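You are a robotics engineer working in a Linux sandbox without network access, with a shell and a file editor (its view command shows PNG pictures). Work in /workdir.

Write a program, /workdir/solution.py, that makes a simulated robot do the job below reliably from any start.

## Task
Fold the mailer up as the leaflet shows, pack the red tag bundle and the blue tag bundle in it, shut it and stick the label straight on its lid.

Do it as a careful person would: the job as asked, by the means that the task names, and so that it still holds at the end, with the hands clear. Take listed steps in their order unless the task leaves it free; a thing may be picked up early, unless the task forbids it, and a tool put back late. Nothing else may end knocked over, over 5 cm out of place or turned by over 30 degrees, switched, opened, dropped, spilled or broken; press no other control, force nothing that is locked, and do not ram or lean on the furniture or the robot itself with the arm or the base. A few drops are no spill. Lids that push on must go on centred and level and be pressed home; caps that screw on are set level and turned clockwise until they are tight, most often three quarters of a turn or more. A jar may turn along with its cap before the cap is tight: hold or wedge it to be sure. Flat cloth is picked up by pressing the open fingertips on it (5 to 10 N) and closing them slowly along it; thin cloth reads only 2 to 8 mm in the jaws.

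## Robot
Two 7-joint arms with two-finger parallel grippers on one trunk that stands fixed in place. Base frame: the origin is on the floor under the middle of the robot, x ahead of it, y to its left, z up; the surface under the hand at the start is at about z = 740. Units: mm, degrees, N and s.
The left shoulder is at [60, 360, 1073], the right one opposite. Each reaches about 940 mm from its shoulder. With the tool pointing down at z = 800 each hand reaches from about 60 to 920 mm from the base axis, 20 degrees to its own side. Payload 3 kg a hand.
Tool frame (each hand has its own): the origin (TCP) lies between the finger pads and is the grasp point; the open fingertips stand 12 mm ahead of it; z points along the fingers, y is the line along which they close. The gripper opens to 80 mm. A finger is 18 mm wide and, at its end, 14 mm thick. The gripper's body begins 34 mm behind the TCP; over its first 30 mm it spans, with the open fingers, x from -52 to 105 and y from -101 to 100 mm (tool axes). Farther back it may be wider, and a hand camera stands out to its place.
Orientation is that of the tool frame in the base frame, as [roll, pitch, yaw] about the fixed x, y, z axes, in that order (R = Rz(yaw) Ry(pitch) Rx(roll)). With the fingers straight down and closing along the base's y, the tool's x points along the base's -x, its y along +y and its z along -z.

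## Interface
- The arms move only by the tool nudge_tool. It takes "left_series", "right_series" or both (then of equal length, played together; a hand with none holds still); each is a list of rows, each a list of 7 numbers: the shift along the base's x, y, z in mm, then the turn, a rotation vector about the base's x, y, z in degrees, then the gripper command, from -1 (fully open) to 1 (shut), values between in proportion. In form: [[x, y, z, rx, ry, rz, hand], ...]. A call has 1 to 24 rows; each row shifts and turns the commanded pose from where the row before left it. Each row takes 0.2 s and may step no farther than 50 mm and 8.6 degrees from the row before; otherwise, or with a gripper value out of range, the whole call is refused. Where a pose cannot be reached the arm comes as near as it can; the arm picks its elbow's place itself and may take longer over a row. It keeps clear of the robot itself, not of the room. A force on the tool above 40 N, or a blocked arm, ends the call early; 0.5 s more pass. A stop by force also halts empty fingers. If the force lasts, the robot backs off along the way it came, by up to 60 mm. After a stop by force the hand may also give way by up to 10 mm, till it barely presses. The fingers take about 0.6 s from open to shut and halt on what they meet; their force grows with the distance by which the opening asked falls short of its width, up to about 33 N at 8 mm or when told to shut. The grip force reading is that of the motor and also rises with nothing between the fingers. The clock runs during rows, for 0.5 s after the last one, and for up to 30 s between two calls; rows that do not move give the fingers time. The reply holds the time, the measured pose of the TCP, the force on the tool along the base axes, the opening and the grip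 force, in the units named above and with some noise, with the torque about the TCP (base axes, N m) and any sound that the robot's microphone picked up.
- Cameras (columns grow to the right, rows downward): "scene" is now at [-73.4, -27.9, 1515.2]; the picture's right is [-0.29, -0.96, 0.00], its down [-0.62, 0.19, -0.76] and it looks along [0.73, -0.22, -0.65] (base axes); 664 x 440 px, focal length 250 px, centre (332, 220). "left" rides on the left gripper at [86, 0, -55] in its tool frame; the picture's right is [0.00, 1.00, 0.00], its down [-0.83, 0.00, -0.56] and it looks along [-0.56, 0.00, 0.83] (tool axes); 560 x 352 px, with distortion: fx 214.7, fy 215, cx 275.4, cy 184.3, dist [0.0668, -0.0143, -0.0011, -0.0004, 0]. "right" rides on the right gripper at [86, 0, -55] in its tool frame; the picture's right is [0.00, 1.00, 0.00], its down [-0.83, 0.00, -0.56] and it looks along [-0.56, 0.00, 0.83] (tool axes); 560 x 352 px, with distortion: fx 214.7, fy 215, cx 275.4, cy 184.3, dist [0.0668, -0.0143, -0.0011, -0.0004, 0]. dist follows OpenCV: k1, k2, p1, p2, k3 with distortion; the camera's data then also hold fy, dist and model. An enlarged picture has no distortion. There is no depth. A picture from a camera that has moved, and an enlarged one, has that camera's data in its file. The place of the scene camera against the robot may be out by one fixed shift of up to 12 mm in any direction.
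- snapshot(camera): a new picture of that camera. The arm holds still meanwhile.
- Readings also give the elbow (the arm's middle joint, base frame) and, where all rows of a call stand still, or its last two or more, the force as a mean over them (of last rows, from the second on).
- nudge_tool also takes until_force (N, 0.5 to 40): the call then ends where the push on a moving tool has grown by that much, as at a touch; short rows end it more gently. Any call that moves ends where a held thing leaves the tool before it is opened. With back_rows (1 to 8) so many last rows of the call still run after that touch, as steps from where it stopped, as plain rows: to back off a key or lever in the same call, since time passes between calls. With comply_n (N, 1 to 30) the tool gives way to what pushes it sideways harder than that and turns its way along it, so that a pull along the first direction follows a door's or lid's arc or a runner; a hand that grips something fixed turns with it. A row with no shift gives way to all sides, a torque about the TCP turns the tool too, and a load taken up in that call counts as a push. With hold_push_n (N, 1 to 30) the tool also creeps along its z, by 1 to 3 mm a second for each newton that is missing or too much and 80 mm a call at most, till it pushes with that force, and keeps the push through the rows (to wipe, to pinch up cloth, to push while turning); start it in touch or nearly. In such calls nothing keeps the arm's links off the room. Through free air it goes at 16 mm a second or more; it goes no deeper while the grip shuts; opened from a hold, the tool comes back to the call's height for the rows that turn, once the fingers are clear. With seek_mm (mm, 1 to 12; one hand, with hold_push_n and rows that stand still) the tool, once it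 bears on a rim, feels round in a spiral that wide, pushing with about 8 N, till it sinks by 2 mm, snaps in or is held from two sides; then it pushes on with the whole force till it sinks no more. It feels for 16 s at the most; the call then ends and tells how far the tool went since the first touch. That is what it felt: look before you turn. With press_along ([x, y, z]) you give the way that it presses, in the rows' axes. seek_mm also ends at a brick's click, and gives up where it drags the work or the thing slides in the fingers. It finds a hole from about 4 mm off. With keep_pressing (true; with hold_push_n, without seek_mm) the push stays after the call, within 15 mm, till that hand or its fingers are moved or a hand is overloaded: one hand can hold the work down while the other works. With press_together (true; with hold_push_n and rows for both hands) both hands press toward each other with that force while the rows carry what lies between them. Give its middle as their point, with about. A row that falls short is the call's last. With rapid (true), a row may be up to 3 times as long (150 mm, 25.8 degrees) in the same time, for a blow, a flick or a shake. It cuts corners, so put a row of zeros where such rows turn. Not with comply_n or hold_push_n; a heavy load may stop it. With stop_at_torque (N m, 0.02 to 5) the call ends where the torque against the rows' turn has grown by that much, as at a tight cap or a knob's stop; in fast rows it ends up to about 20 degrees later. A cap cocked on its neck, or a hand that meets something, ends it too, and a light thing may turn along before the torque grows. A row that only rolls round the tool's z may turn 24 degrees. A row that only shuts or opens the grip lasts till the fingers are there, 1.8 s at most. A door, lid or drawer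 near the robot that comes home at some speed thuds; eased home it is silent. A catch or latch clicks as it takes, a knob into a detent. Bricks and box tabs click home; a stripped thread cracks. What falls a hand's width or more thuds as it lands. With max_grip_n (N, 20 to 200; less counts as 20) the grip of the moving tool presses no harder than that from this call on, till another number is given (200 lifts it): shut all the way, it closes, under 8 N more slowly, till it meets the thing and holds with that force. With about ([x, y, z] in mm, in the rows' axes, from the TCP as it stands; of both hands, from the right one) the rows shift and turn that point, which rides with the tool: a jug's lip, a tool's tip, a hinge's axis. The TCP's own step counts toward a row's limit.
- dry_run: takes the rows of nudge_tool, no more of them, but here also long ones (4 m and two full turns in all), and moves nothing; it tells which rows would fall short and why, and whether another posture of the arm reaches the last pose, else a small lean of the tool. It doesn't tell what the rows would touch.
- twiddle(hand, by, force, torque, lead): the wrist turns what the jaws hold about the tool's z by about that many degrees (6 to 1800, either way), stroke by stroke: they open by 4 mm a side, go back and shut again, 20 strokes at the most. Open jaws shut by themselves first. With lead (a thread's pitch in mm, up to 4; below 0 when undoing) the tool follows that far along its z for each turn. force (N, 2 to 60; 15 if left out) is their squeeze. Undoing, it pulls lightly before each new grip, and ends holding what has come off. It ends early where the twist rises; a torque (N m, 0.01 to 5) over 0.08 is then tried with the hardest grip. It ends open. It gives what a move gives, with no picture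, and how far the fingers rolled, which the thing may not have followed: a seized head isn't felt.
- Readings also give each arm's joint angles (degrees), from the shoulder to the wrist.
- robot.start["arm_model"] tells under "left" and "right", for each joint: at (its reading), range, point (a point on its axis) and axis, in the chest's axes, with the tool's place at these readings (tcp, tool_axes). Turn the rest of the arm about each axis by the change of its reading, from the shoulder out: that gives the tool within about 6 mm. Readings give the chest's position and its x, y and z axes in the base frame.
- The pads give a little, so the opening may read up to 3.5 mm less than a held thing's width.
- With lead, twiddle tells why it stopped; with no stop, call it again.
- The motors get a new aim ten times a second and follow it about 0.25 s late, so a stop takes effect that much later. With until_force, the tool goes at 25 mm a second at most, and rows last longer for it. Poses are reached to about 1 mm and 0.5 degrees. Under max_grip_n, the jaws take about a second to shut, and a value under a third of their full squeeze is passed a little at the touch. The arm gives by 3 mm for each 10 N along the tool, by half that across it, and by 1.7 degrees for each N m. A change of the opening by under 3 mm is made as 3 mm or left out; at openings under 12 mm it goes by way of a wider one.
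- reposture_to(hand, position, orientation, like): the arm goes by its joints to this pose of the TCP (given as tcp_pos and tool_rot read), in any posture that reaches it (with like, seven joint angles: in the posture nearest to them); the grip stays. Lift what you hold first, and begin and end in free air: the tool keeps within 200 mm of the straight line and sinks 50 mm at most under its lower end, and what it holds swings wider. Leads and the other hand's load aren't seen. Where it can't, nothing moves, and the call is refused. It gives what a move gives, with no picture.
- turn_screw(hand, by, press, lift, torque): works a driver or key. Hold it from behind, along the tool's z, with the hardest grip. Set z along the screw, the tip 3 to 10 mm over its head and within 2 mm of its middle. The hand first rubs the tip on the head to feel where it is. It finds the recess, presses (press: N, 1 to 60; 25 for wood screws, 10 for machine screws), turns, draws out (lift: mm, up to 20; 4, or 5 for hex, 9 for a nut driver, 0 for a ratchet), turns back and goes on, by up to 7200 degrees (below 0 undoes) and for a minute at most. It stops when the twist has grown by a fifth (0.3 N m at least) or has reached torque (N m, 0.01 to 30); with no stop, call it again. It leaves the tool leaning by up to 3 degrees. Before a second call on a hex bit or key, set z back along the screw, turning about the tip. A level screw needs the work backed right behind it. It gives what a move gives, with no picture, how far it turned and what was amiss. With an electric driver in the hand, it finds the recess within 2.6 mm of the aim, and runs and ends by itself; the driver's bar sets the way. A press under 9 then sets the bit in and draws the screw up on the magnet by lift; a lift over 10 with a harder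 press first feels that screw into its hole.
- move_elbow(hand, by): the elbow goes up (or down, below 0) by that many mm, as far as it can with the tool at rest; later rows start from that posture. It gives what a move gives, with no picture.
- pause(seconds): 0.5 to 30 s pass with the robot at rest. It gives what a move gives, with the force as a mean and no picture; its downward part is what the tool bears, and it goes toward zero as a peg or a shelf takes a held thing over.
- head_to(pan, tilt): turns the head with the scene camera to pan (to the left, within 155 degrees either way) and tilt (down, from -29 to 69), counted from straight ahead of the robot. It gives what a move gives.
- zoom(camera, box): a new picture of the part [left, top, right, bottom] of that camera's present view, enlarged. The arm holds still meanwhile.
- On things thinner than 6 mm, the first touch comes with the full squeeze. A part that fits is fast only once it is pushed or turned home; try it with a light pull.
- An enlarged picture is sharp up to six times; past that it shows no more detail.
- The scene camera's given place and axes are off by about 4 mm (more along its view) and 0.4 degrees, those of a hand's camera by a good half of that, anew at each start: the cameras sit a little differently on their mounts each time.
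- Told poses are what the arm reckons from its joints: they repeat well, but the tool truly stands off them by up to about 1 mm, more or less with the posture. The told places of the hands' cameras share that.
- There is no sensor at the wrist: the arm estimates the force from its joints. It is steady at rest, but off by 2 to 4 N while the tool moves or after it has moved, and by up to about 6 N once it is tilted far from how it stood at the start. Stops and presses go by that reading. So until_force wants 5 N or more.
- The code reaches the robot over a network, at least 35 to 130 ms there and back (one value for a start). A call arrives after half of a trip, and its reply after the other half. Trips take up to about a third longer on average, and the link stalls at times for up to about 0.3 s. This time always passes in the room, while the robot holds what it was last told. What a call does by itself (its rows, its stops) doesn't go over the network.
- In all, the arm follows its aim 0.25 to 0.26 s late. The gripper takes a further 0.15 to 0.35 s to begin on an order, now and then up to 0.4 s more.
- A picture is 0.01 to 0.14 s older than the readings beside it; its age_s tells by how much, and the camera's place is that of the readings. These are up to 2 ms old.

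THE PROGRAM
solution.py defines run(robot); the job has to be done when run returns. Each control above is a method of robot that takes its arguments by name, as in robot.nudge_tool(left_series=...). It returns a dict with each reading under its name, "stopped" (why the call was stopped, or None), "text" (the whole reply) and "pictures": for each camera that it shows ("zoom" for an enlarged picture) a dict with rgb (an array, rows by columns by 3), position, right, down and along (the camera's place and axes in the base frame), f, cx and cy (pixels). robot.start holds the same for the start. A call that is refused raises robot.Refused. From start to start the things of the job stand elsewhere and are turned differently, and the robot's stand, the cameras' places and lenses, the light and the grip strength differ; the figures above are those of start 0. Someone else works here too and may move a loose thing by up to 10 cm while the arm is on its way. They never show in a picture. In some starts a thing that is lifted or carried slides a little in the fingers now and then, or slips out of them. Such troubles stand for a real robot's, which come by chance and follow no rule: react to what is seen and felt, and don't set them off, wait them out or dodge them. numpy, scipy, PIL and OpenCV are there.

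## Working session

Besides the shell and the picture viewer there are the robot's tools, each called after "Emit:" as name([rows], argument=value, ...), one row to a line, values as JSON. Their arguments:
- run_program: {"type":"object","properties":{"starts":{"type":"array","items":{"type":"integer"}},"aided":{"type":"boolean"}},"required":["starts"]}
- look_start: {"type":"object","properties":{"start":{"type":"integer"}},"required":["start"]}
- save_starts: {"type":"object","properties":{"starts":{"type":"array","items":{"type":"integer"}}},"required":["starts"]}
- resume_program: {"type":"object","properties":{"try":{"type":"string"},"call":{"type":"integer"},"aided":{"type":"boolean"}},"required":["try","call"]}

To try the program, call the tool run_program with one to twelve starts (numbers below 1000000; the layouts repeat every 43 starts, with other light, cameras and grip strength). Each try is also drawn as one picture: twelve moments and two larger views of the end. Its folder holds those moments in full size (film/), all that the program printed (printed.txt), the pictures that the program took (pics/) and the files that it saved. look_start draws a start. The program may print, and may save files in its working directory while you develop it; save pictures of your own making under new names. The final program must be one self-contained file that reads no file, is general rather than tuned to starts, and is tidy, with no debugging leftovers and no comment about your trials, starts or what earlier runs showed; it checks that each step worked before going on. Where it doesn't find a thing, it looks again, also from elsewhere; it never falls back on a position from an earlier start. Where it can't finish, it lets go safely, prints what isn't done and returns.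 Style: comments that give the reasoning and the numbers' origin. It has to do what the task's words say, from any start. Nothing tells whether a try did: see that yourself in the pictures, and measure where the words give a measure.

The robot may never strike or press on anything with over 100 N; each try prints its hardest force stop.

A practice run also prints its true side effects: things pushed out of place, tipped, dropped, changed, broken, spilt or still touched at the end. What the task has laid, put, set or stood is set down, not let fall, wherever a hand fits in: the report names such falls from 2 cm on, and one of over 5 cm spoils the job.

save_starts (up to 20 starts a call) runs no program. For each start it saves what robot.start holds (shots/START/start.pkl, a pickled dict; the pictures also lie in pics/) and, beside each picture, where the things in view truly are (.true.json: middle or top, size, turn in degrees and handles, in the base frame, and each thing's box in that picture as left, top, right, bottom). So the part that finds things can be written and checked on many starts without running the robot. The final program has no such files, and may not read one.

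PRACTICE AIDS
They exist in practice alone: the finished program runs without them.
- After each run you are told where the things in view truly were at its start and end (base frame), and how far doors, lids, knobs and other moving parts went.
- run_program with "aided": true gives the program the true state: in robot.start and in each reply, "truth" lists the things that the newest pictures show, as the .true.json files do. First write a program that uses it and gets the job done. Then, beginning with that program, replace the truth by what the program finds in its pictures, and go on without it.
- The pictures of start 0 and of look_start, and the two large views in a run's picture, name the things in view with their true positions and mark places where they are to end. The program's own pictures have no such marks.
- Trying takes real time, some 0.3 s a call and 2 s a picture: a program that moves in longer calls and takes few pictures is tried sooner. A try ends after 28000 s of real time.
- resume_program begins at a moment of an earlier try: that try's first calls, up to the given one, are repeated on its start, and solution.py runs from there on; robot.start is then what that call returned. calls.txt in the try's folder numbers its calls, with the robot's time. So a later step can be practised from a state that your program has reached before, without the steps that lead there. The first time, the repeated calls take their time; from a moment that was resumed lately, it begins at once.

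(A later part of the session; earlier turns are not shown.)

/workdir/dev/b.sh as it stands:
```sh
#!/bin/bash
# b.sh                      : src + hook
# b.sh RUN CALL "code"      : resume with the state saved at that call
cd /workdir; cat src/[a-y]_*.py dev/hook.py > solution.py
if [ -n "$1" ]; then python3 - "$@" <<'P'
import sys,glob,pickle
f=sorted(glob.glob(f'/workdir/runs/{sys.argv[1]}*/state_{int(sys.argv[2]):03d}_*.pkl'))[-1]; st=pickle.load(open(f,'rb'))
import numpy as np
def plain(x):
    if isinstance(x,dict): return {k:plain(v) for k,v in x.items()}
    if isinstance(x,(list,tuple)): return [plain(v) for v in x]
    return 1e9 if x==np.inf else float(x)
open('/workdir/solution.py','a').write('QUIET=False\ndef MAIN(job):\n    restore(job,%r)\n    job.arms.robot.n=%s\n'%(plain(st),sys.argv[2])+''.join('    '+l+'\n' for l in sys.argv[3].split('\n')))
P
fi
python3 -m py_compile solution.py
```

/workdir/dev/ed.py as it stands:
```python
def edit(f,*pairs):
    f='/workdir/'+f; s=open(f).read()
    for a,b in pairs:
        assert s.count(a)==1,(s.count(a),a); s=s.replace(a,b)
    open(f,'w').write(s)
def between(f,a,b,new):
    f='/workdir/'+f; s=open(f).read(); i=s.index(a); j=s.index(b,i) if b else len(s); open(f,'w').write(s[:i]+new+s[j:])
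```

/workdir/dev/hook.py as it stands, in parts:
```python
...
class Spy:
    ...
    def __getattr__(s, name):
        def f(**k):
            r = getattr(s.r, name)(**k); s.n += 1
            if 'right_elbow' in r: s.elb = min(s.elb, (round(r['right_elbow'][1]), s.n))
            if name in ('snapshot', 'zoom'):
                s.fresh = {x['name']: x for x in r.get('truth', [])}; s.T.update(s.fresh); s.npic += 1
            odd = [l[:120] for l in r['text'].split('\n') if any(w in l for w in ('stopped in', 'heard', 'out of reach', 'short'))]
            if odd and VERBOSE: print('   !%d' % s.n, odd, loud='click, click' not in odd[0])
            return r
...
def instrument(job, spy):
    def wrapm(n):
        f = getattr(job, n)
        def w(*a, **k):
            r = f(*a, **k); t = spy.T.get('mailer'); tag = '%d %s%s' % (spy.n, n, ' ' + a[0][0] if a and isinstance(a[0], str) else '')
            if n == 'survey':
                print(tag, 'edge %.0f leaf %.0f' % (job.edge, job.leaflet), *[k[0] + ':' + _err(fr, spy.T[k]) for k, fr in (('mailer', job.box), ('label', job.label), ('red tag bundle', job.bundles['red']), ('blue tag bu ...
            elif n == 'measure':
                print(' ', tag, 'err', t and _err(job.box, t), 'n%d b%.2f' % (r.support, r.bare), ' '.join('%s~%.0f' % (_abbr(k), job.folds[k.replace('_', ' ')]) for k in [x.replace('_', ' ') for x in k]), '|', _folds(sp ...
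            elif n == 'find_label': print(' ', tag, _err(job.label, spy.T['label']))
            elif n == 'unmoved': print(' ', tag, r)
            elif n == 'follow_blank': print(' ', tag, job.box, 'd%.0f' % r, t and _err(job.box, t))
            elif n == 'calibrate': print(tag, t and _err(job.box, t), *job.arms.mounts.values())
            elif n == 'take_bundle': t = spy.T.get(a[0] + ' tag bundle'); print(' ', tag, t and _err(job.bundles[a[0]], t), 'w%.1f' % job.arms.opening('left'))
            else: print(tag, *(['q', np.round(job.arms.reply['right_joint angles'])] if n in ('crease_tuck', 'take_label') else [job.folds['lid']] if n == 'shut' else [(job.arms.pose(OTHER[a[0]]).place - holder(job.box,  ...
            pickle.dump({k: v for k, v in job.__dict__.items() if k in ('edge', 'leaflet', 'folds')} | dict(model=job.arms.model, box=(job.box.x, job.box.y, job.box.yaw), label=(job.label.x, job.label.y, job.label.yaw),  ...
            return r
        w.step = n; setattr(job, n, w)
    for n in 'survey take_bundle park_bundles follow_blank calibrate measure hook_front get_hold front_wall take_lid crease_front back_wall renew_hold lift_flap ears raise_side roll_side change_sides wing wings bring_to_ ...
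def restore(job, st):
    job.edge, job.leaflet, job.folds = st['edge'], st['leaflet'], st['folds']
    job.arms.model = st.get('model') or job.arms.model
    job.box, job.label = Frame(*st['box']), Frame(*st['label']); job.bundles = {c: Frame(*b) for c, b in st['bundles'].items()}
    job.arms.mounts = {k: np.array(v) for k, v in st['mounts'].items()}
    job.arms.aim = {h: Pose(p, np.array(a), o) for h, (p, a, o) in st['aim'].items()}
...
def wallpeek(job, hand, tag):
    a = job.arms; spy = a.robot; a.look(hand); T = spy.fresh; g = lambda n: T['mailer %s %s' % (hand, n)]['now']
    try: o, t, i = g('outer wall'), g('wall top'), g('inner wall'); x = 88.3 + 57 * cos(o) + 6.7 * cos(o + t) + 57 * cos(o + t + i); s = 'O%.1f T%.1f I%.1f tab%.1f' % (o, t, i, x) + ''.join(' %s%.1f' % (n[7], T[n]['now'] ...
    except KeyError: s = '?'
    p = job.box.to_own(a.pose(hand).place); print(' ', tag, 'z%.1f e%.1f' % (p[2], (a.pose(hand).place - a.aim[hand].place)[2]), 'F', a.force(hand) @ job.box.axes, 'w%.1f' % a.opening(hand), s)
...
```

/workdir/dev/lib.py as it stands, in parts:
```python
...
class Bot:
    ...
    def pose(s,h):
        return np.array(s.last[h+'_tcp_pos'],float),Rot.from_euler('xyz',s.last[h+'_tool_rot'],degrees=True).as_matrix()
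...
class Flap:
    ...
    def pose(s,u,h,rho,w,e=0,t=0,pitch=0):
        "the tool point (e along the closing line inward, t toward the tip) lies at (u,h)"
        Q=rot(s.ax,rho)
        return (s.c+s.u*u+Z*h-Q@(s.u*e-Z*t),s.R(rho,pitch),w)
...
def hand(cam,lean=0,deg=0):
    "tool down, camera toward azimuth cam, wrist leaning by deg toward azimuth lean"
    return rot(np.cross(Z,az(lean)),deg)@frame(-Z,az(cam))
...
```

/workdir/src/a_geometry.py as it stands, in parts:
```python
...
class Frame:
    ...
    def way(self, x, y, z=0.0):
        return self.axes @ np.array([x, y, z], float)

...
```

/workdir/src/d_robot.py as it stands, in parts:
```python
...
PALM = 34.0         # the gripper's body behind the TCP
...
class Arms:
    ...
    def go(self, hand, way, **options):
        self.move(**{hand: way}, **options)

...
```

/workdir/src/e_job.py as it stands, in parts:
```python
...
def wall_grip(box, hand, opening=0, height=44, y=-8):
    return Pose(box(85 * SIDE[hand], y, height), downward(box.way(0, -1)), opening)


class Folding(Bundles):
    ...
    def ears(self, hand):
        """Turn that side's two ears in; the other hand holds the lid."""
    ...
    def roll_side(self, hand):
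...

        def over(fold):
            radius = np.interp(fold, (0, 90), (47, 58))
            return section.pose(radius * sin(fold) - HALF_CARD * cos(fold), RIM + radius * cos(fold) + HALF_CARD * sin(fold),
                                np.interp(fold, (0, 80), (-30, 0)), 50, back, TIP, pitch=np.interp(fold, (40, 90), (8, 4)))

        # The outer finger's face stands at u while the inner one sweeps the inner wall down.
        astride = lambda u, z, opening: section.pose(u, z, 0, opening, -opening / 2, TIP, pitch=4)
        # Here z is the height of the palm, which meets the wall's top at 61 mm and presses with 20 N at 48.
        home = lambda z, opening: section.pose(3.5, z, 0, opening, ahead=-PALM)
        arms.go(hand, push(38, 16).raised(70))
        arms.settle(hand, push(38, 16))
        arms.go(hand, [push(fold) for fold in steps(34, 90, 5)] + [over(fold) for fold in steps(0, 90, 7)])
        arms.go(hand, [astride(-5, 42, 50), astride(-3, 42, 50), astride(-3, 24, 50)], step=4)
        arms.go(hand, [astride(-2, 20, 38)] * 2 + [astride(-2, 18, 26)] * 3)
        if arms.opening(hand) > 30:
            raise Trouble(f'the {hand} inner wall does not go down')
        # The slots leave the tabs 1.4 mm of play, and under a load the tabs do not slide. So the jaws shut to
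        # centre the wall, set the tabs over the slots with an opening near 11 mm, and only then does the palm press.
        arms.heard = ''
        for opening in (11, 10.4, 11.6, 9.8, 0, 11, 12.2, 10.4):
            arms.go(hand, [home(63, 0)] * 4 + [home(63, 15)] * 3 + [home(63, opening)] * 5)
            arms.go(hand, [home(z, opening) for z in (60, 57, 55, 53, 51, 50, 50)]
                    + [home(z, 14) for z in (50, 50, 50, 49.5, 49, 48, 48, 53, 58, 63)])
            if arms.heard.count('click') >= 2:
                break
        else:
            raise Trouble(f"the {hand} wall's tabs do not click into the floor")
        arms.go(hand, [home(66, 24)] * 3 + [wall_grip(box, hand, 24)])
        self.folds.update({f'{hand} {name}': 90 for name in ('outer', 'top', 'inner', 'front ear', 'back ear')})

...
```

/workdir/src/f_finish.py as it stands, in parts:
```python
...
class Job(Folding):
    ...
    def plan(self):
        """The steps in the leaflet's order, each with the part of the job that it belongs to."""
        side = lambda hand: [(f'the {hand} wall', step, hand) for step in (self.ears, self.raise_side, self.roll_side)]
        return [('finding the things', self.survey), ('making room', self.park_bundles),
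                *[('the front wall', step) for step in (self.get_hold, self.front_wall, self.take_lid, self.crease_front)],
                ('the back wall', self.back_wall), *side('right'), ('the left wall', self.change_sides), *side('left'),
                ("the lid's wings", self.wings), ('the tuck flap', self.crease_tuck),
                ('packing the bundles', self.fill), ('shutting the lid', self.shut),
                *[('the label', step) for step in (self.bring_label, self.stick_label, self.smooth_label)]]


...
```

```bash
cd /workdir; python3 - <<'E'
import sys; sys.path.insert(0,'dev')
from ed import *
f='src/e_job.py'
edit(f,("""        # Here z is the height of the palm, which meets the wall's top at 61 mm and presses with 20 N at 48.
        home = lambda z, opening: section.pose(3.5, z, 0, opening, ahead=-PALM)
""",""),
("""        \"\"\"Stand the flap up, roll its inner wall over the ears and press its tabs into the floor.\"\"\"""","""        \"\"\"Stand the flap up and roll its inner wall over the ears.\"\"\""""),
("""        # The slots leave the tabs 1.4 mm of play""","""
    def lock_side(self, hand):
        \"\"\"Press the inner wall's two tabs into the floor, with the jaws still astride the wall.\"\"\"
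        arms, box = self.arms, self.box
        # Here z is the height of the palm, which meets the wall's top at 61 mm and presses with 20 N at 48.
        home = lambda z, opening: wall_grip(box, hand, opening, z - PALM)
        # The slots leave the tabs 1.4 mm of play"""),
("""            arms.go(hand, [home(z, opening) for z in (60, 57, 55, 53, 51, 50, 50)]
                    + [home(z, 14) for z in (50, 50, 50, 49.5, 49, 48, 48, 53, 58, 63)])
""","""            with contextlib.suppress(Trouble):      # tabs that stand on the floor stop the press
                arms.go(hand, [home(z, opening) for z in (60, 57, 55, 53, 51, 50, 50)]
                        + [home(z, 14) for z in (50, 50, 50, 49.5, 49, 48, 48)], until_force=35)
            arms.go(hand, [home(z, 14) for z in (58, 63)])
"""),
("(11, 10.4, 11.6, 9.8, 0, 11, 12.2, 10.4)","(10.6, 11.2, 10, 11.8, 0, 11, 10.4, 12.4, 9.6)"))
edit('src/f_finish.py',("""        side = lambda hand: [(f'the {hand} wall', step, hand) for step in (self.ears, self.raise_side, self.roll_side)]
""","""        side = lambda hand: [(f'the {hand} wall', step, hand)
                             for step in (self.ears, self.raise_side, self.roll_side, self.lock_side)]
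"""))
edit('dev/hook.py',("raise_side roll_side change","raise_side roll_side lock_side change"),
("def restore(job, st):","""    go = job.arms.go
    def g(hand, way, **k):
        if k.get('until_force') == 35: wallpeek(job, hand, 'TAB %s %.1f' % (hand[0], way[0].opening))
        go(hand, way, **k)
    job.arms.go = g
def restore(job, st):"""),
("loud='click, click' not in odd[0])","loud='click, click' not in odd[0] and 'left the tool' not in odd[0])"),
("odd = [l[:120] for l","odd = [l[:86] for l"))
E
grep -n "def wall_grip" -A2 src/e_job.py; dev/b.sh
```

```text
307:def wall_grip(box, hand, opening=0, height=44, y=-8):
308-    return Pose(box(85 * SIDE[hand], y, height), downward(box.way(0, -1)), opening)
309-
```

Emit:
run_program(starts=[3,14,17,22], aided=true)

```text
start 3: the program ran to its end; ended at 463 s after 242 calls; force stops 0; side effects: order box flap is still touched; picture: runs/153_start3/film.png
truly, at the start (base frame, mm): mailer middle [592.0, -66.0, 741.0], turned 5.0 degrees; red tag bundle middle [485.0, 238.0, 748.0], turned -124.0 degrees; mailer inside top [592.0, -63.0, 743.0], turned 5.0 degrees; blue tag bundle middle [722.0, 290.0, 748.0], turned -43.0 degrees; label middle [659.0, -448.0, 815.0], turned -98.0 degrees; mailer left front ear middle [491.0, -156.0, 741.0], turned to -0.0 degrees (shut 90.0, open 0.0); mailer front wall middle [599.0, -148.0, 741.0], turned to 0.0 degrees (shut 90.0, open 0.0); mailer left outer wall middle [476.0, -76.0, 741.0], turned to -0.0 degrees (shut 90.0, open 0.0); mailer left wall top middle [444.0, -79.0, 741.0], turned to -0.0 degrees (shut 90.0, open 0.0); mailer left inner wall middle [413.0, -82.0, 741.0], turned to -0.0 degrees (shut 90.0, open 0.0); mailer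 right front ear middle [707.0, -138.0, 741.0], turned to -0.0 degrees (shut 90.0, open 0.0); label feeder middle [699.0, -453.0, 777.0], turned -98.0 degrees; mailer tuck flap middle [572.0, 173.0, 741.0], turned to -0.0 degrees (shut 90.0, open 0.0); mailer left back ear middle [477.0, 5.0, 741.0], turned to 0.0 degrees (shut 90.0, open 0.0); mailer right outer wall middle [709.0, -57.0, 741.0], turned to -0.0 degrees (shut 90.0, open 0.0); mailer back wall middle [585.0, 16.0, 741.0], turned to -0.0 degrees (shut 90.0, open 0.0)
truly, at the end (base frame, mm): mailer middle [590.0, -51.0, 742.0], turned -108.0 degrees; red tag bundle middle [438.0, 491.0, 748.0], turned -90.0 degrees; mailer inside top [594.0, -53.0, 743.0], turned -108.0 degrees; blue tag bundle middle [438.0, 379.0, 748.0], turned -90.0 degrees; label middle [659.0, -448.0, 815.0], turned -98.0 degrees; mailer tuck flap middle [639.0, -67.0, 928.0], turned to -0.2 degrees (shut 90.0, open 0.0); mailer lid middle [641.0, -68.0, 851.0], turned to 1.6 degrees (shut 90.0, open 0.0); mailer right lid wing middle [611.0, -161.0, 852.0], turned to -1.2 degrees (shut 90.0, open 0.0); mailer left lid wing middle [671.0, 25.0, 852.0], turned to -1.3 degrees (shut 90.0, open 0.0); mailer left wall top middle [616.0, 30.0, 799.0], turned to 89.5 degrees (shut 90.0, open 0.0); mailer left outer wall middle [617.0, 33.0, 770.0], turned to 89.5 degrees (shut 90.0, open 0.0); mailer left inner wall middle [615.0, 26.0, 771.0], turned to 89.8 degrees (shut 90.0, open 0.0); mailer right wall top middle [564.0, -132.0, 799.0], turned to 88.5 degrees (shut 90.0, open 0.0); mailer left back ear middle [645.0, 20.0, 769.0], turned to 89.5 degrees (shut 90.0, open 0.0); mailer left front ear middle [587.0, 39.0, 769.0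], turned to 89.5 degrees (shut 90.0, open 0.0); mailer right back ear middle [593.0, -142.0, 769.0], turned to 89.5 degrees (shut 90.0, open 0.0)
truly, parts that move: mailer left front ear turns from 90 (shut) to 0 (open) degrees: -0 at the start, -70.7 to 144.1 on the way, 89.5 at the end; mailer front wall turns from 90 (shut) to 0 (open) degrees: 0 at the start, 0 to 160.6 on the way, 89.3 at the end; mailer left outer wall turns from 90 (shut) to 0 (open) degrees: -0 at the start, -5.4 to 90.4 on the way, 89.5 at the end; mailer left wall top turns from 90 (shut) to 0 (open) degrees: -0 at the start, -2.4 to 99.5 on the way, 89.5 at the end; mailer left inner wall turns from 90 (shut) to 0 (open) degrees: -0 at the start, -2 to 106.9 on the way, 89.8 at the end; mailer right front ear turns from 90 (shut) to 0 (open) degrees: -0 at the start, -70.7 to 145.8 on the way, 89.5 at the end; mailer tuck flap turns from 90 (shut) to 0 (open) degrees: -0 at the start, -14.9 to 8.8 on the way, -0.2 at the end; mailer left back ear turns from 90 (shut) to 0 (open) degrees: 0 at the start, -1.2 to 127.1 on the way, 89.5 at the end
TROUBLE 238 the left arm cannot get there: it found no way there; nothing moved [('wings', 1381), ('wing', 1369), ('swing_to', 626)]
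left [-180.1   -1.6  150.8] [ 0.   0.9 -1.5] 56.3 [ -1.  30.  24. 108. -17.  45. -74.]
right [ 48.8  49.9 202.3] [-0.6  0.4  2.7] 2.9 [ 23.  16.  -1. 122.  38.  30. -82.]

start 14: the program ran to its end; ended at 824 s after 386 calls; force stops 1, the hardest at 40 N; side effects: none; picture: runs/153_start14/film.png
truly, at the start (base frame, mm): mailer middle [596.0, -138.0, 741.0], turned 43.0 degrees; red tag bundle middle [702.0, 124.0, 748.0], turned 107.0 degrees; mailer inside top [594.0, -135.0, 743.0], turned 43.0 degrees; blue tag bundle middle [470.0, 174.0, 748.0], turned -55.0 degrees; label middle [474.0, -522.0, 815.0], turned -96.0 degrees; mailer left front ear middle [571.0, -271.0, 741.0], turned to -0.0 degrees (shut 90.0, open 0.0); mailer left inner wall middle [464.0, -259.0, 741.0], turned to 0.0 degrees (shut 90.0, open 0.0); mailer left wall top middle [487.0, -238.0, 741.0], turned to 0.0 degrees (shut 90.0, open 0.0); mailer right lid wing middle [558.0, 49.0, 741.0], turned to 0.0 degrees (shut 90.0, open 0.0); mailer left outer wall middle [510.0, -217.0, 741.0], turned to -0.0 degrees (shut 90.0, open 0.0); mailer tuck flap middle [434.0, 40.0, 741.0], turned to -0.0 degrees (shut 90.0, open 0.0); label feeder middle [514.0, -527.0, 777.0], turned -96.0 degrees; mailer lid middle [486.0, -17.0, 741.0], turned to -0.0 degrees (shut 90.0, open 0.0); mailer front wall middle [652.0, -198.0, 741.0], turned to 0.0 degrees (shut 90.0, open 0.0); mailer right back ear middle [622.0, -5.0, 741.0], turned to 0.0 degrees (shut 90.0, open 0.0); mailer left back ear middle [462.0, -151.0, 741.0], turned to 0.0 degrees (shut 90.0, open 0.0)
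truly, at the end (base frame, mm): mailer middle [593.0, -52.0, 741.0], turned -109.0 degrees; red tag bundle middle [588.0, -82.0, 751.0], turned 162.0 degrees; mailer inside top [597.0, -53.0, 743.0], turned -109.0 degrees; blue tag bundle middle [608.0, -26.0, 751.0], turned -18.0 degrees; label middle [588.0, -71.0, 798.0], turned -111.0 degrees; hole punch middle [535.0, 570.0, 770.0], turned -90.0 degrees; hole punch middle [580.0, 570.0, 770.0], turned -90.0 degrees; stripper plate middle [590.0, 475.0, 756.0], turned 0.0 degrees; label feeder middle [514.0, -526.0, 777.0], turned -96.0 degrees; head plate middle [590.0, 397.0, 758.0], turned 0.0 degrees; hole punch middle [625.0, 570.0, 770.0], turned -90.0 degrees; plate rest middle [590.0, 436.0, 746.0], turned -90.0 degrees; punch block middle [625.0, 570.0, 762.0], turned -90.0 degrees; stop pin middle [670.0, 570.0, 788.0], turned -90.0 degrees; mailer right wall top middle [566.0, -133.0, 799.0], turned to 88.5 degrees (shut 90.0, open 0.0); stop pin middle [715.0, 570.0, 788.0], turned -90.0 degrees
truly, parts that move: mailer left front ear turns from 90 (shut) to 0 (open) degrees: -0 at the start, -59.2 to 146.8 on the way, 89.5 at the end; mailer left inner wall turns from 90 (shut) to 0 (open) degrees: 0 at the start, -2.3 to 108.6 on the way, 90.3 at the end; mailer left wall top turns from 90 (shut) to 0 (open) degrees: 0 at the start, -2.7 to 99.3 on the way, 88.9 at the end; mailer right lid wing turns from 90 (shut) to 0 (open) degrees: 0 at the start, -1.5 to 157 on the way, 88.9 at the end; mailer left outer wall turns from 90 (shut) to 0 (open) degrees: -0 at the start, -6 to 90.4 on the way, 89.5 at the end; mailer tuck flap turns from 90 (shut) to 0 (open) degrees: -0 at the start, -18 to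 114.2 on the way, 88 at the end; mailer lid turns from 90 (shut) to 0 (open) degrees: -0 at the start, -46.4 to 91.5 on the way, 91.5 at the end; mailer front wall turns from 90 (shut) to 0 (open) degrees: 0 at the start, 0 to 157.6 on the way, 89.4 at the end
   !361 ['stopped in row 8 (right hand): the force on the tool passed its limit at 40 N (the rea']
END lid 91.5 label 19.9,0.5,-2.1 [797.0, 800.0]

start 17: the program ran to its end; ended at 692 s after 322 calls; force stops 1, the hardest at 40 N; side effects: order label is still touched; picture: runs/153_start17/film.png
truly, at the start (base frame, mm): mailer middle [592.0, -167.0, 741.0], turned -101.0 degrees; red tag bundle middle [693.0, 151.0, 748.0], turned 84.0 degrees; mailer inside top [596.0, -168.0, 743.0], turned -101.0 degrees; blue tag bundle middle [815.0, -2.0, 748.0], turned 145.0 degrees; label middle [795.0, -522.0, 815.0], turned -74.0 degrees; mailer left front ear middle [533.0, -45.0, 741.0], turned to -0.0 degrees (shut 90.0, open 0.0); mailer left inner wall middle [626.0, 10.0, 741.0], turned to 0.0 degrees (shut 90.0, open 0.0); mailer left wall top middle [620.0, -21.0, 741.0], turned to 0.0 degrees (shut 90.0, open 0.0); mailer left outer wall middle [614.0, -52.0, 741.0], turned to -0.0 degrees (shut 90.0, open 0.0); mailer front wall middle [512.0, -151.0, 741.0], turned to 0.0 degrees (shut 90.0, open 0.0); mailer right wall top middle [564.0, -313.0, 741.0], turned to 0.0 degrees (shut 90.0, open 0.0); mailer right inner wall middle [558.0, -344.0, 741.0], turned to 0.0 degrees (shut 90.0, open 0.0); mailer right outer wall middle [570.0, -282.0, 741.0], turned to -0.0 degrees (shut 90.0, open 0.0); mailer right back ear middle [651.0, -289.0, 741.0], turned to 0.0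 degrees (shut 90.0, open 0.0); mailer left back ear middle [692.0, -76.0, 741.0], turned to 0.0 degrees (shut 90.0, open 0.0); mailer right front ear middle [492.0, -258.0, 741.0], turned to -0.0 degrees (shut 90.0, open 0.0)
truly, at the end (base frame, mm): mailer middle [607.0, -62.0, 741.0], turned -108.0 degrees; red tag bundle middle [601.0, -93.0, 751.0], turned 160.0 degrees; mailer inside top [611.0, -64.0, 743.0], turned -108.0 degrees; blue tag bundle middle [621.0, -36.0, 751.0], turned 161.0 degrees; label middle [793.0, -523.0, 870.0], turned -74.0 degrees; label feeder middle [834.0, -511.0, 777.0], turned -74.0 degrees; hole punch middle [635.0, 520.0, 770.0], turned -90.0 degrees; hole punch middle [680.0, 520.0, 770.0], turned -90.0 degrees; stripper plate middle [690.0, 425.0, 756.0], turned 0.0 degrees; hole punch middle [725.0, 520.0, 770.0], turned -90.0 degrees; plate rest middle [690.0, 386.0, 746.0], turned -90.0 degrees; head plate middle [690.0, 347.0, 758.0], turned 0.0 degrees; punch block middle [725.0, 520.0, 762.0], turned -90.0 degrees; stop pin middle [770.0, 520.0, 788.0], turned -90.0 degrees; mailer leaflet middle [1024.0, -205.0, 873.0], turned -89.0 degrees; stop pin middle [815.0, 520.0, 788.0], turned -90.0 degrees
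truly, parts that move: mailer left front ear turns from 90 (shut) to 0 (open) degrees: -0 at the start, -61.4 to 152 on the way, 89.5 at the end; mailer left inner wall turns from 90 (shut) to 0 (open) degrees: 0 at the start, -2.6 to 109.1 on the way, 91 at the end; mailer left wall top turns from 90 (shut) to 0 (open) degrees: 0 at the start, -3.1 to 99.4 on the way, 88.3 at the end; mailer left outer wall turns from 90 (shut) to 0 (open) degrees: -0 at the start, -6.6 to 90.4 on the way, 89.5 at the end; mailer front wall turns from 90 (shut) to 0 (open) degrees: 0 at the start, 0 to 158.2 on the way, 89.6 at the end; mailer right wall top turns from 90 (shut) to 0 (open) degrees: 0 at the start, -2.8 to 95.8 on the way, 89.7 at the end; mailer right inner wall turns from 90 (shut) to 0 (open) degrees: 0 at the start, -2.3 to 112.1 on the way, 89.6 at the end; mailer right outer wall turns from 90 (shut) to 0 (open) degrees: -0 at the start, -6 to 90.4 on the way, 89.5 at the end
   !77 ['right hand out of reach, approached as far as the arm can: row 1']
   !159 ['stopped in row 8 (right hand): the force on the tool passed its limit at 40 N (the rea']
TROUBLE 318 the right arm cannot get there: it found no way there; nothing moved [('bring_label', 1557), ('swing_to', 626)]
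left [-461.5 -300.8  290.4] [-2.7  0.3  0.7] 75.8 [-17. -18.   2. 145.   1.  53. -16.]
right [392.2 300.3 165.4] [0.7 0.6 0.3] 0.5 [-11.  36.  -7. 112. -21. -13. -91.]

start 22: the program ran to its end; ended at 703 s after 338 calls; force stops 1, the hardest at 40 N; side effects: none; picture: runs/153_start22/film.png
truly, at the start (base frame, mm): mailer middle [395.0, -186.0, 741.0], turned -79.0 degrees; red tag bundle middle [385.0, 119.0, 748.0], turned -170.0 degrees; mailer inside top [399.0, -185.0, 743.0], turned -79.0 degrees; blue tag bundle middle [538.0, 240.0, 748.0], turned -139.0 degrees; label middle [590.0, -419.0, 815.0], turned -106.0 degrees; label feeder middle [629.0, -430.0, 777.0], turned -106.0 degrees; mailer right back ear middle [496.0, -277.0, 741.0], turned to 0.0 degrees (shut 90.0, open 0.0); mailer right lid wing middle [575.0, -250.0, 741.0], turned to 0.0 degrees (shut 90.0, open 0.0); mailer right wall top middle [424.0, -332.0, 741.0], turned to 0.0 degrees (shut 90.0, open 0.0); mailer right inner wall middle [430.0, -363.0, 741.0], turned to 0.0 degrees (shut 90.0, open 0.0); mailer right outer wall middle [418.0, -301.0, 741.0], turned to -0.0 degrees (shut 90.0, open 0.0); mailer left lid wing middle [537.0, -58.0, 741.0], turned to 0.0 degrees (shut 90.0, open 0.0); mailer lid middle [556.0, -154.0, 741.0], turned to -0.0 degrees (shut 90.0, open 0.0); mailer back wall middle [476.0, -170.0, 741.0], turned to -0.0 degrees (shut 90.0, open 0.0); mailer left back ear middle [454.0, -64.0, 741.0], turned to 0.0 degrees (shut 90.0, open 0.0); mailer tuck flap middle [631.0, -139.0, 741.0], turned to -0.0 degrees (shut 90.0, open 0.0)
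truly, at the end (base frame, mm): mailer middle [562.0, -63.0, 741.0], turned -110.0 degrees; red tag bundle middle [556.0, -93.0, 751.0], turned 161.0 degrees; mailer inside top [566.0, -64.0, 743.0], turned -110.0 degrees; blue tag bundle middle [576.0, -36.0, 751.0], turned -18.0 degrees; label middle [555.0, -81.0, 798.0], turned -110.0 degrees; hole punch middle [525.0, 570.0, 770.0], turned -90.0 degrees; stripper plate middle [490.0, 475.0, 756.0], turned 0.0 degrees; stop pin middle [570.0, 570.0, 788.0], turned -90.0 degrees; head plate middle [490.0, 397.0, 758.0], turned 0.0 degrees; plate rest middle [490.0, 436.0, 746.0], turned -90.0 degrees; punch block middle [525.0, 570.0, 762.0], turned -90.0 degrees; stop pin middle [615.0, 570.0, 788.0], turned -90.0 degrees; label feeder middle [629.0, -430.0, 777.0], turned -106.0 degrees; mailer right wall top middle [533.0, -143.0, 799.0], turned to 87.7 degrees (shut 90.0, open 0.0); mailer right outer wall middle [532.0, -146.0, 770.0], turned to 89.5 degrees (shut 90.0, open 0.0); mailer right back ear middle [561.0, -153.0, 768.0], turned to 89.5 degrees (shut 90.0, open 0.0)
truly, parts that move: mailer right back ear turns from 90 (shut) to 0 (open) degrees: 0 at the start, -8.2 to 130.4 on the way, 89.5 at the end; mailer right lid wing turns from 90 (shut) to 0 (open) degrees: 0 at the start, -1.4 to 156.4 on the way, 88.9 at the end; mailer right wall top turns from 90 (shut) to 0 (open) degrees: 0 at the start, -2.5 to 96 on the way, 87.7 at the end; mailer right inner wall turns from 90 (shut) to 0 (open) degrees: 0 at the start, -2.1 to 110.2 on the way, 91.5 at the end; mailer right outer wall turns from 90 (shut) to 0 (open) degrees: -0 at the start, -5.5 to 90.4 on the way, 89.5 at the end; mailer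 left lid wing turns from 90 (shut) to 0 (open) degrees: 0 at the start, -1.9 to 157.8 on the way, 88.9 at the end; mailer lid turns from 90 (shut) to 0 (open) degrees: -0 at the start, -47.2 to 91.5 on the way, 91.5 at the end; mailer back wall turns from 90 (shut) to 0 (open) degrees: -0 at the start, -0 to 91.3 on the way, 91 at the end
   !298 ['stopped in row 12 (left hand): the force on the tool passed its limit at 40 N (the rea']
END lid 91.5 label 19.7,-1.3,0.1 [796.0, 800.0]
```

```bash
cd /workdir; for d in runs/153_*; do echo "== $d"; grep -E 'TAB|!|elbow|find_label|RO~[0-3]|LO~[0-3]|carry' $d/log.txt | cut -c1-100; done
```

```text
== runs/153_start14
   !182 ['stopped in row 6 (right hand): the held thing left the tool; the commanded pose is now']
   !183 ['heard: click, click']
  TAB r 10.6 z28.8 e-0.2 F [ 0.5 -0.4 -1.6] w10.6 O89.9 T79.9 I99.2 tab80.8 b88.4 f88.1 l5.9
  TAB l 10.6 z29.2 e0.2 F [ 2.7 -0.1  1.9] w11.0 O89.9 T70.2 I108.6 tab80.8 b89.2 f89.6 l5.4
  TAB l 11.2 z29.6 e0.6 F [1.7 1.3 1.6] w11.9 O89.9 T70.2 I108.5 tab80.7 b89.4 f89.6 l5.2
  TAB l 10.0 z28.8 e-0.2 F [2.  1.1 1. ] w10.8 O89.7 T78.7 I101.7 tab82.1 b89.1 f89.2 l5.4
   !249 ['heard: click, click']
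332 carry_box
   !344 ['stopped in row 2 (right hand): the held thing left the tool; the commanded pose is now']
  356 find_label 1.1,1.7,0.2
   !361 ['stopped in row 8 (right hand): the force on the tool passed its limit at 40 N (the rea']
364 take_label q [ -90.  -12.   71.  151. -164.   10.   71.] elbow (-506, 359)
== runs/153_start17
   !77 ['right hand out of reach, approached as far as the arm can: row 1']
  TAB r 10.6 z29.4 e0.4 F [-1.5  0.3  0.1] w10.8 O89.8 T70.4 I107.7 tab80.1 b89.9 f85.4 l1.9
  TAB r 11.2 z29.2 e0.2 F [-0.3 -0.5 -0.5] w11.5 O89.8 T70.3 I108.2 tab80.5 b90.3 f85.4 l1.6
  TAB r 10.0 z29.6 e0.6 F [-1.3  0.1 -0.4] w9.2 O90.0 T69.8 I110.2 tab82.0 b91.0 f85.4 l1.5
  TAB r 11.8 z29.7 e0.7 F [-2.6  0.1  1.6] w12.5 O89.7 T70.5 I106.9 tab79.4 b91.0 f85.4 l1.4
  TAB r 0.0 z29.5 e0.5 F [-1.8 -0.   1.1] w9.0 O90.1 T67.9 I112.1 tab82.1 b91.3 f85.4 l1.8
   !159 ['stopped in row 8 (right hand): the force on the tool passed its limit at 40 N (the rea']
   !160 ['heard: click, click']
  TAB l 10.6 z28.8 e-0.2 F [-2.3 -1.6 -0.7] w11.2 O89.9 T69.5 I109.0 tab80.5 b89.4 f90.0 l2.2
  TAB l 11.2 z29.3 e0.3 F [-2.2 -1.4  0.5] w11.5 O90.0 T75.4 I103.6 tab80.8 b89.5 f90.0 l2.4
   !211 ['heard: click, click']
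  311 find_label -1.2,0.4,0.2
== runs/153_start22
   !27 ['stopped in row 5 (left hand): the held thing left the tool; the commanded pose is now ']
  TAB r 10.6 z28.9 e-0.1 F [ 2.1 -0.  -1.5] w10.5 O89.9 T70.2 I108.4 tab80.6 b90.4 f85.5 l3.9
  TAB r 11.2 z29.7 e0.7 F [ 2.3 -1.  -2.3] w9.4 O90.1 T69.8 I110.2 tab82.0 b91.3 f85.5 l3.0
   !161 ['heard: click, click']
   !206 ['stopped in row 5 (left hand): the held thing left the tool; the commanded pose is now ']
   !207 ['heard: click, click']
  TAB l 10.6 z29.1 e0.1 F [ 1.   0.3 -2.3] w10.4 O89.6 T80.3 I98.9 tab80.9 b89.7 f89.9 l3.4
   !298 ['stopped in row 12 (left hand): the force on the tool passed its limit at 40 N (the rea']
  309 find_label -0.6,1.2,0.0
316 take_label q [-48.   8.  45. 143. -99.  33.  18.] elbow (-447, 312)
== runs/153_start3
   !170 ['stopped in row 5 (right hand): the held thing left the tool; the commanded pose is now']
  TAB r 10.6 z29.3 e0.3 F [0.2 0.8 0.7] w10.2 O89.7 T76.7 I102.4 tab80.9 b87.7 f85.8 l3.6
   !173 ['heard: click, click']
  TAB l 10.6 z30.3 e1.3 F [-1.4 -1.3 -1. ] w11.2 O89.7 T70.5 I106.9 tab79.4 b89.3 f89.1 l1.9
  TAB l 11.2 z29.9 e0.9 F [ 1.2 -0.5 -2.4] w11.5 O89.7 T77.0 I102.4 tab81.2 b89.4 f88.3 l2.1
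   !233 ['heard: click, click']
```

```bash
cd /workdir; ls src dev; wc -l src/*; cat src/d_robot.py
```

```text
dev:
a1.py
a2.py
b.sh
card.py
chain.py
chk.py
col.py
dbg.py
e1.py
e2.py
e3.py
e4.py
e5.py
e6.py
e7.py
e8.py
e9.py
ed.py
fake.py
fallback_138.py
geo.py
hook.py
hyp.py
hyp2.py
hyp3.py
k1.py
k2.py
k3.py
k4.py
k5.py
k6.py
k7.py
kin.py
lab.py
lab2.py
lab3.py
lay.py
lay2.py
lay3.pkl
lay3.py
lib.py
load.py
mk.sh
mont.py
ns.py
r.py
s1.py
s2.py
s3.py
s4.py
s5.py
sim.py
src_127
st2.py
sumchk.py
top.py
util.py
v1.py
v2.py
v3.py
v4.py

src:
a_geometry.py
b_card.py
c_vision.py
d_robot.py
e_job.py
f_finish.py
   76 src/a_geometry.py
  100 src/b_card.py
  264 src/c_vision.py
  224 src/d_robot.py
  732 src/e_job.py
  239 src/f_finish.py
 1635 total
# ------------------------------------------------------------------ moving

HANDS = ('left', 'right')
TIP = 12.4          # fingertips ahead of the TCP
PALM = 34.0         # the gripper's body behind the TCP
FINGER = 14.0       # a fingertip's thickness
ELBOW_ROOM = 420.0  # a wall may stand 570 mm to the side, and the elbow takes up 120 mm
SHOULDER = {'left': np.array([60, 360, 1073.]), 'right': np.array([60, -360, 1073.])}


class Pose:
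    """Place of the TCP, the tool's axes as columns, and the opening in mm."""

    def __init__(self, place, axes, opening):
        self.place, self.axes, self.opening = np.asarray(place, float), axes, opening

    def shifted(self, shift):
        return Pose(self.place + shift, self.axes, self.opening)

    def raised(self, height):
        return self.shifted(Z * height)

    def backed(self, distance):
        return self.shifted(-self.axes[:, 2] * distance)

    def opened(self, opening):
        return Pose(self.place, self.axes, opening)

    def turned(self, point, axis, deg):
        rotation = turn(axis, deg)
        return Pose(point + rotation @ (self.place - point), rotation @ self.axes, self.opening)


def tool_axes(pointing, camera):
    """The fingers point along `pointing`, and the hand's camera stands out toward `camera`."""
    z = pointing / np.linalg.norm(pointing)
    x = camera - z * (camera @ z)
    x /= np.linalg.norm(x)
    return np.column_stack([x, np.cross(z, x), z])


def downward(camera, toward=X, lean=0.0):
    """Tool axes pointing down, with the wrist leaning by `lean` degrees `toward` a level direction."""
    return turn(np.cross(Z, toward), lean) @ tool_axes(-Z, camera)


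def stretch(hand, pose):
    """Shoulder to wrist, from the arm model: the wrist is 207 behind the TCP and 88 aside; 719 is full stretch."""
    wrist = pose.backed(207).place - SHOULDER[hand]
    along = wrist @ pose.axes[:, 2]
    return np.hypot(along, np.sqrt(wrist @ wrist - along ** 2) - 88)


class Section:
    """An upright plane across a crease, in which a hand folds: u runs along `way`, h up from `origin`.

    The jaws close in that plane. `roll` leans the wrist toward +u, `pitch` toward the camera's side.
    """

    def __init__(self, origin, way, camera):
        self.origin, self.way, self.camera = origin, way, camera

    def pose(self, u, h, roll, opening, across=0.0, ahead=0.0, pitch=0.0):
        """The point of the tool `across` toward +u and `ahead` of the TCP comes to (u, h)."""
        rolled = turn(np.cross(Z, self.way), roll)
        place = self.origin + self.way * u + Z * h - rolled @ (self.way * across - Z * ahead)
        return Pose(place, rolled @ downward(self.camera, self.camera, pitch), opening)

    def arc(self, radius, fold, *rest, **options):
        """The same for a point on a flap that lay toward -u and is folded up by `fold`."""
        return self.pose(-radius * cos(fold), HALF_CARD + radius * sin(fold), *rest, **options)


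class Arms:
    """The robot's controls, with poses in place of rows."""

    def __init__(self, robot):
        self.robot, self.reply, self.heard = robot, robot.start, ''
        self.aim = {hand: self.pose(hand) for hand in HANDS}
        self.model = robot.start.get('arm_model')
        self.mounts = {camera: np.zeros(6) for camera in (*HANDS, 'scene')}

    def pose(self, hand):
        axes = Rotation.from_euler('xyz', self.reply[hand + '_tool_rot'], degrees=True).as_matrix()
        return Pose(self.reply[hand + '_tcp_pos'], axes, self.opening(hand))

    def opening(self, hand):
        return self.reply[hand + '_gripper_width']

    def force(self, hand):
        return np.array(self.reply[hand + '_wrist_force'])

    def sync(self, *hands):
        """Rows count from the robot's own aim, which drifts from ours; at rest in free air it is the pose."""
        for hand in hands:
            self.aim[hand] = self.pose(hand).opened(self.aim[hand].opening)

    def call(self, control, **arguments):
        self.reply = getattr(self.robot, control)(**arguments)
        self.heard += ''.join(line for line in self.reply['text'].splitlines() if 'heard' in line)
        return self.reply

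    def split(self, ways, step, swing):
        """For each hand, its aim and the poses from there on, all hands in step."""
        series = {hand: [self.aim[hand]] for hand in ways}
        for k in range(max(map(len, ways.values()))):
            legs = {hand: (series[hand][-1], way[min(k, len(way) - 1)]) for hand, way in ways.items()}
            count = max(1, *(math.ceil(max(np.linalg.norm(row[:3]) / step, np.linalg.norm(row[3:6]) / swing) - 1e-6)
                             for row in (self.row(*leg) for leg in legs.values())))
            for hand, (a, b) in legs.items():
                row = np.array(self.row(a, b))
                series[hand] += [Pose(a.place + row[:3] * t,
                                      Rotation.from_rotvec(np.radians(row[3:6]) * t).as_matrix() @ a.axes, b.opening)
                                 for t in np.arange(1, count + 1) / count]
        return series

    @staticmethod
    def row(a, b):
        rotation = np.degrees(Rotation.from_matrix(b.axes @ a.axes.T).as_rotvec())
        return [*map(float, b.place - a.place), *map(float, rotation), float(np.clip(1 - b.opening / 40, -1, 1))]

    def move(self, left=None, right=None, step=40.0, swing=8.0, **options):
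        """Take one hand or both through a pose or a list of poses; `step` and `swing` limit each 0.2 s."""
        ways = {hand: way if isinstance(way, list) else [way]
                for hand, way in zip(HANDS, (left, right)) if way is not None}
        jolts = 0
        for _ in range(8):
            series = self.split(ways, step, swing)
            for first in range(0, len(series[next(iter(ways))]) - 1, 24):
                part = {hand: poses[first:first + 25] for hand, poses in series.items()}
                reply = self.call('nudge_tool', **options, **{
                    hand + '_series': list(map(self.row, poses, poses[1:])) for hand, poses in part.items()})
                self.aim.update({hand: poses[-1] for hand, poses in part.items()})
                if reply['stopped'] or 'out of reach' in reply['text']:
                    break
            else:
                return
            # A stop takes the press off a hand that holds the work down, so that hand has to press anew.
            pressing = {hand: [self.aim[hand]] for hand in HANDS if hand not in ways
                        and np.linalg.norm(self.aim[hand].place - self.pose(hand).place) > 2.5}
            self.sync(*HANDS)
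            # A flap that slides off both fingers counts as a lost load, and card that catches for a moment as
            # an overload. Neither harms, so go on from the nearest row; the steps check their grips themselves.
            jolts += 'left the tool' not in reply['text']
            if jolts > 2 or not reply['stopped']:
                raise Trouble(f"the {' and '.join(ways)} hand stopped: {reply['stopped'] or 'out of reach'}")
            if 'blocked' in reply['stopped'] and reply['right_elbow'][1] < -ELBOW_ROOM:
                self.call('move_elbow', hand='right', by=40)        # raised, it comes in from the wall
            done = np.argmin(sum(np.linalg.norm([self.row(self.pose(hand), pose.opened(40)) for pose in poses], axis=1)
                                 for hand, poses in part.items()))
            ways = {hand: poses[first + done:] + poses[-1:] for hand, poses in series.items()} | pressing
        raise Trouble('the moves kept ending early')

    def go(self, hand, way, **options):
        self.move(**{hand: way}, **options)

    def grip(self, hand, opening, rows=4, **options):
        """Set the opening in place; the fingers take up to 0.6 s and start 0.15 to 0.75 s late."""
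        self.go(hand, [self.aim[hand].opened(opening)] * rows, **options)

    def feel(self, hand, pose):
        """Go straight toward a pose until the push has grown by 8 N, twice what the reading may be off."""
        poses = self.split({hand: [pose]}, max(5, np.linalg.norm(pose.place - self.aim[hand].place) / 24), 8)[hand]
        self.call('nudge_tool', until_force=8, **{hand + '_series': list(map(self.row, poses, poses[1:]))})
        self.sync(hand)

    def settle(self, hand, pose, **options):
        """Come to a pose in free air within a millimetre."""
        self.go(hand, [pose] * 2, **options)
        self.sync(hand)

    def swing_to(self, hand, pose, *postures):
        """Go by the joints, in the first of these postures (seven angles) that the robot accepts."""
        orientation = Rotation.from_matrix(pose.axes).as_euler('xyz', degrees=True)
        for like in postures:
            try:
                reply = self.call('reposture_to', hand=hand, position=pose.place.tolist(),
                                  orientation=orientation.tolist(), like=list(map(float, like)))
            except self.robot.Refused as refusal:
                why = refusal
                continue
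            self.sync(hand)
            if reply['stopped']:
                raise Trouble(f"the {hand} arm stopped: {reply['stopped']}")
            return
        raise Trouble(f'the {hand} arm cannot get there: {why}')

    def roomy_posture(self, hand, pose):
        """Joint angles for the pose that keep all joints off their ends and the elbow in."""
        model = self.model[hand]
        low, high = np.array(model['range']).T

        def misses(angles):
            tool = Pose(model['tcp'], np.transpose(model['tool_axes']), 0)
            for point, axis, angle in reversed(list(zip(model['point'], model['axis'], angles - model['at']))):
                tool = tool.turned(np.array(point), axis, angle)
            elbow = Pose(model['point'][3], np.eye(3), 0)
            for k in (2, 1, 0):
                elbow = elbow.turned(np.array(model['point'][k]), model['axis'][k], angles[k] - model['at'][k])
            # With the sixth joint near 0 the wrist has to spin for the least move.
            return np.r_[self.row(tool.shifted(self.reply['chest position']), pose)[:6],
                         15 / (np.r_[np.minimum(angles - low, high - angles), abs(angles[5])] + 3),
                         max(abs(elbow.place[1]) - ELBOW_ROOM, 0) / 15]

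        fits = [optimize.least_squares(misses, (-q3, 15, q3, 140, q5, 45, 85), bounds=(low, high), max_nfev=40)
                for q3 in (-40, 30) for q5 in (-140, 0, 130)]
        return min(fits, key=lambda fit: fit.cost).x

    def wait(self, seconds):
        self.call('pause', seconds=seconds)

    def look(self, camera):
        return View(self.robot.snapshot(camera=camera)['pictures'][camera], self.mounts[camera])

    def zoom(self, view, centre, radius):
        """The scene camera's picture of that much round a point; `view` is a whole one from that camera."""
        middle = view.project(centre)
        half = min(radius * view.data['f'] / np.linalg.norm(centre - view.data['position']), view.width / 2 - 1)
        half = half * np.array([1, view.height / view.width])
        middle = np.clip(middle, half, (view.width - 1, view.height - 1) - half)
        box = [int(v) for v in (*(middle - half), *(middle + half))]
        return View(self.robot.zoom(camera='scene', box=box)['pictures']['zoom'])
```

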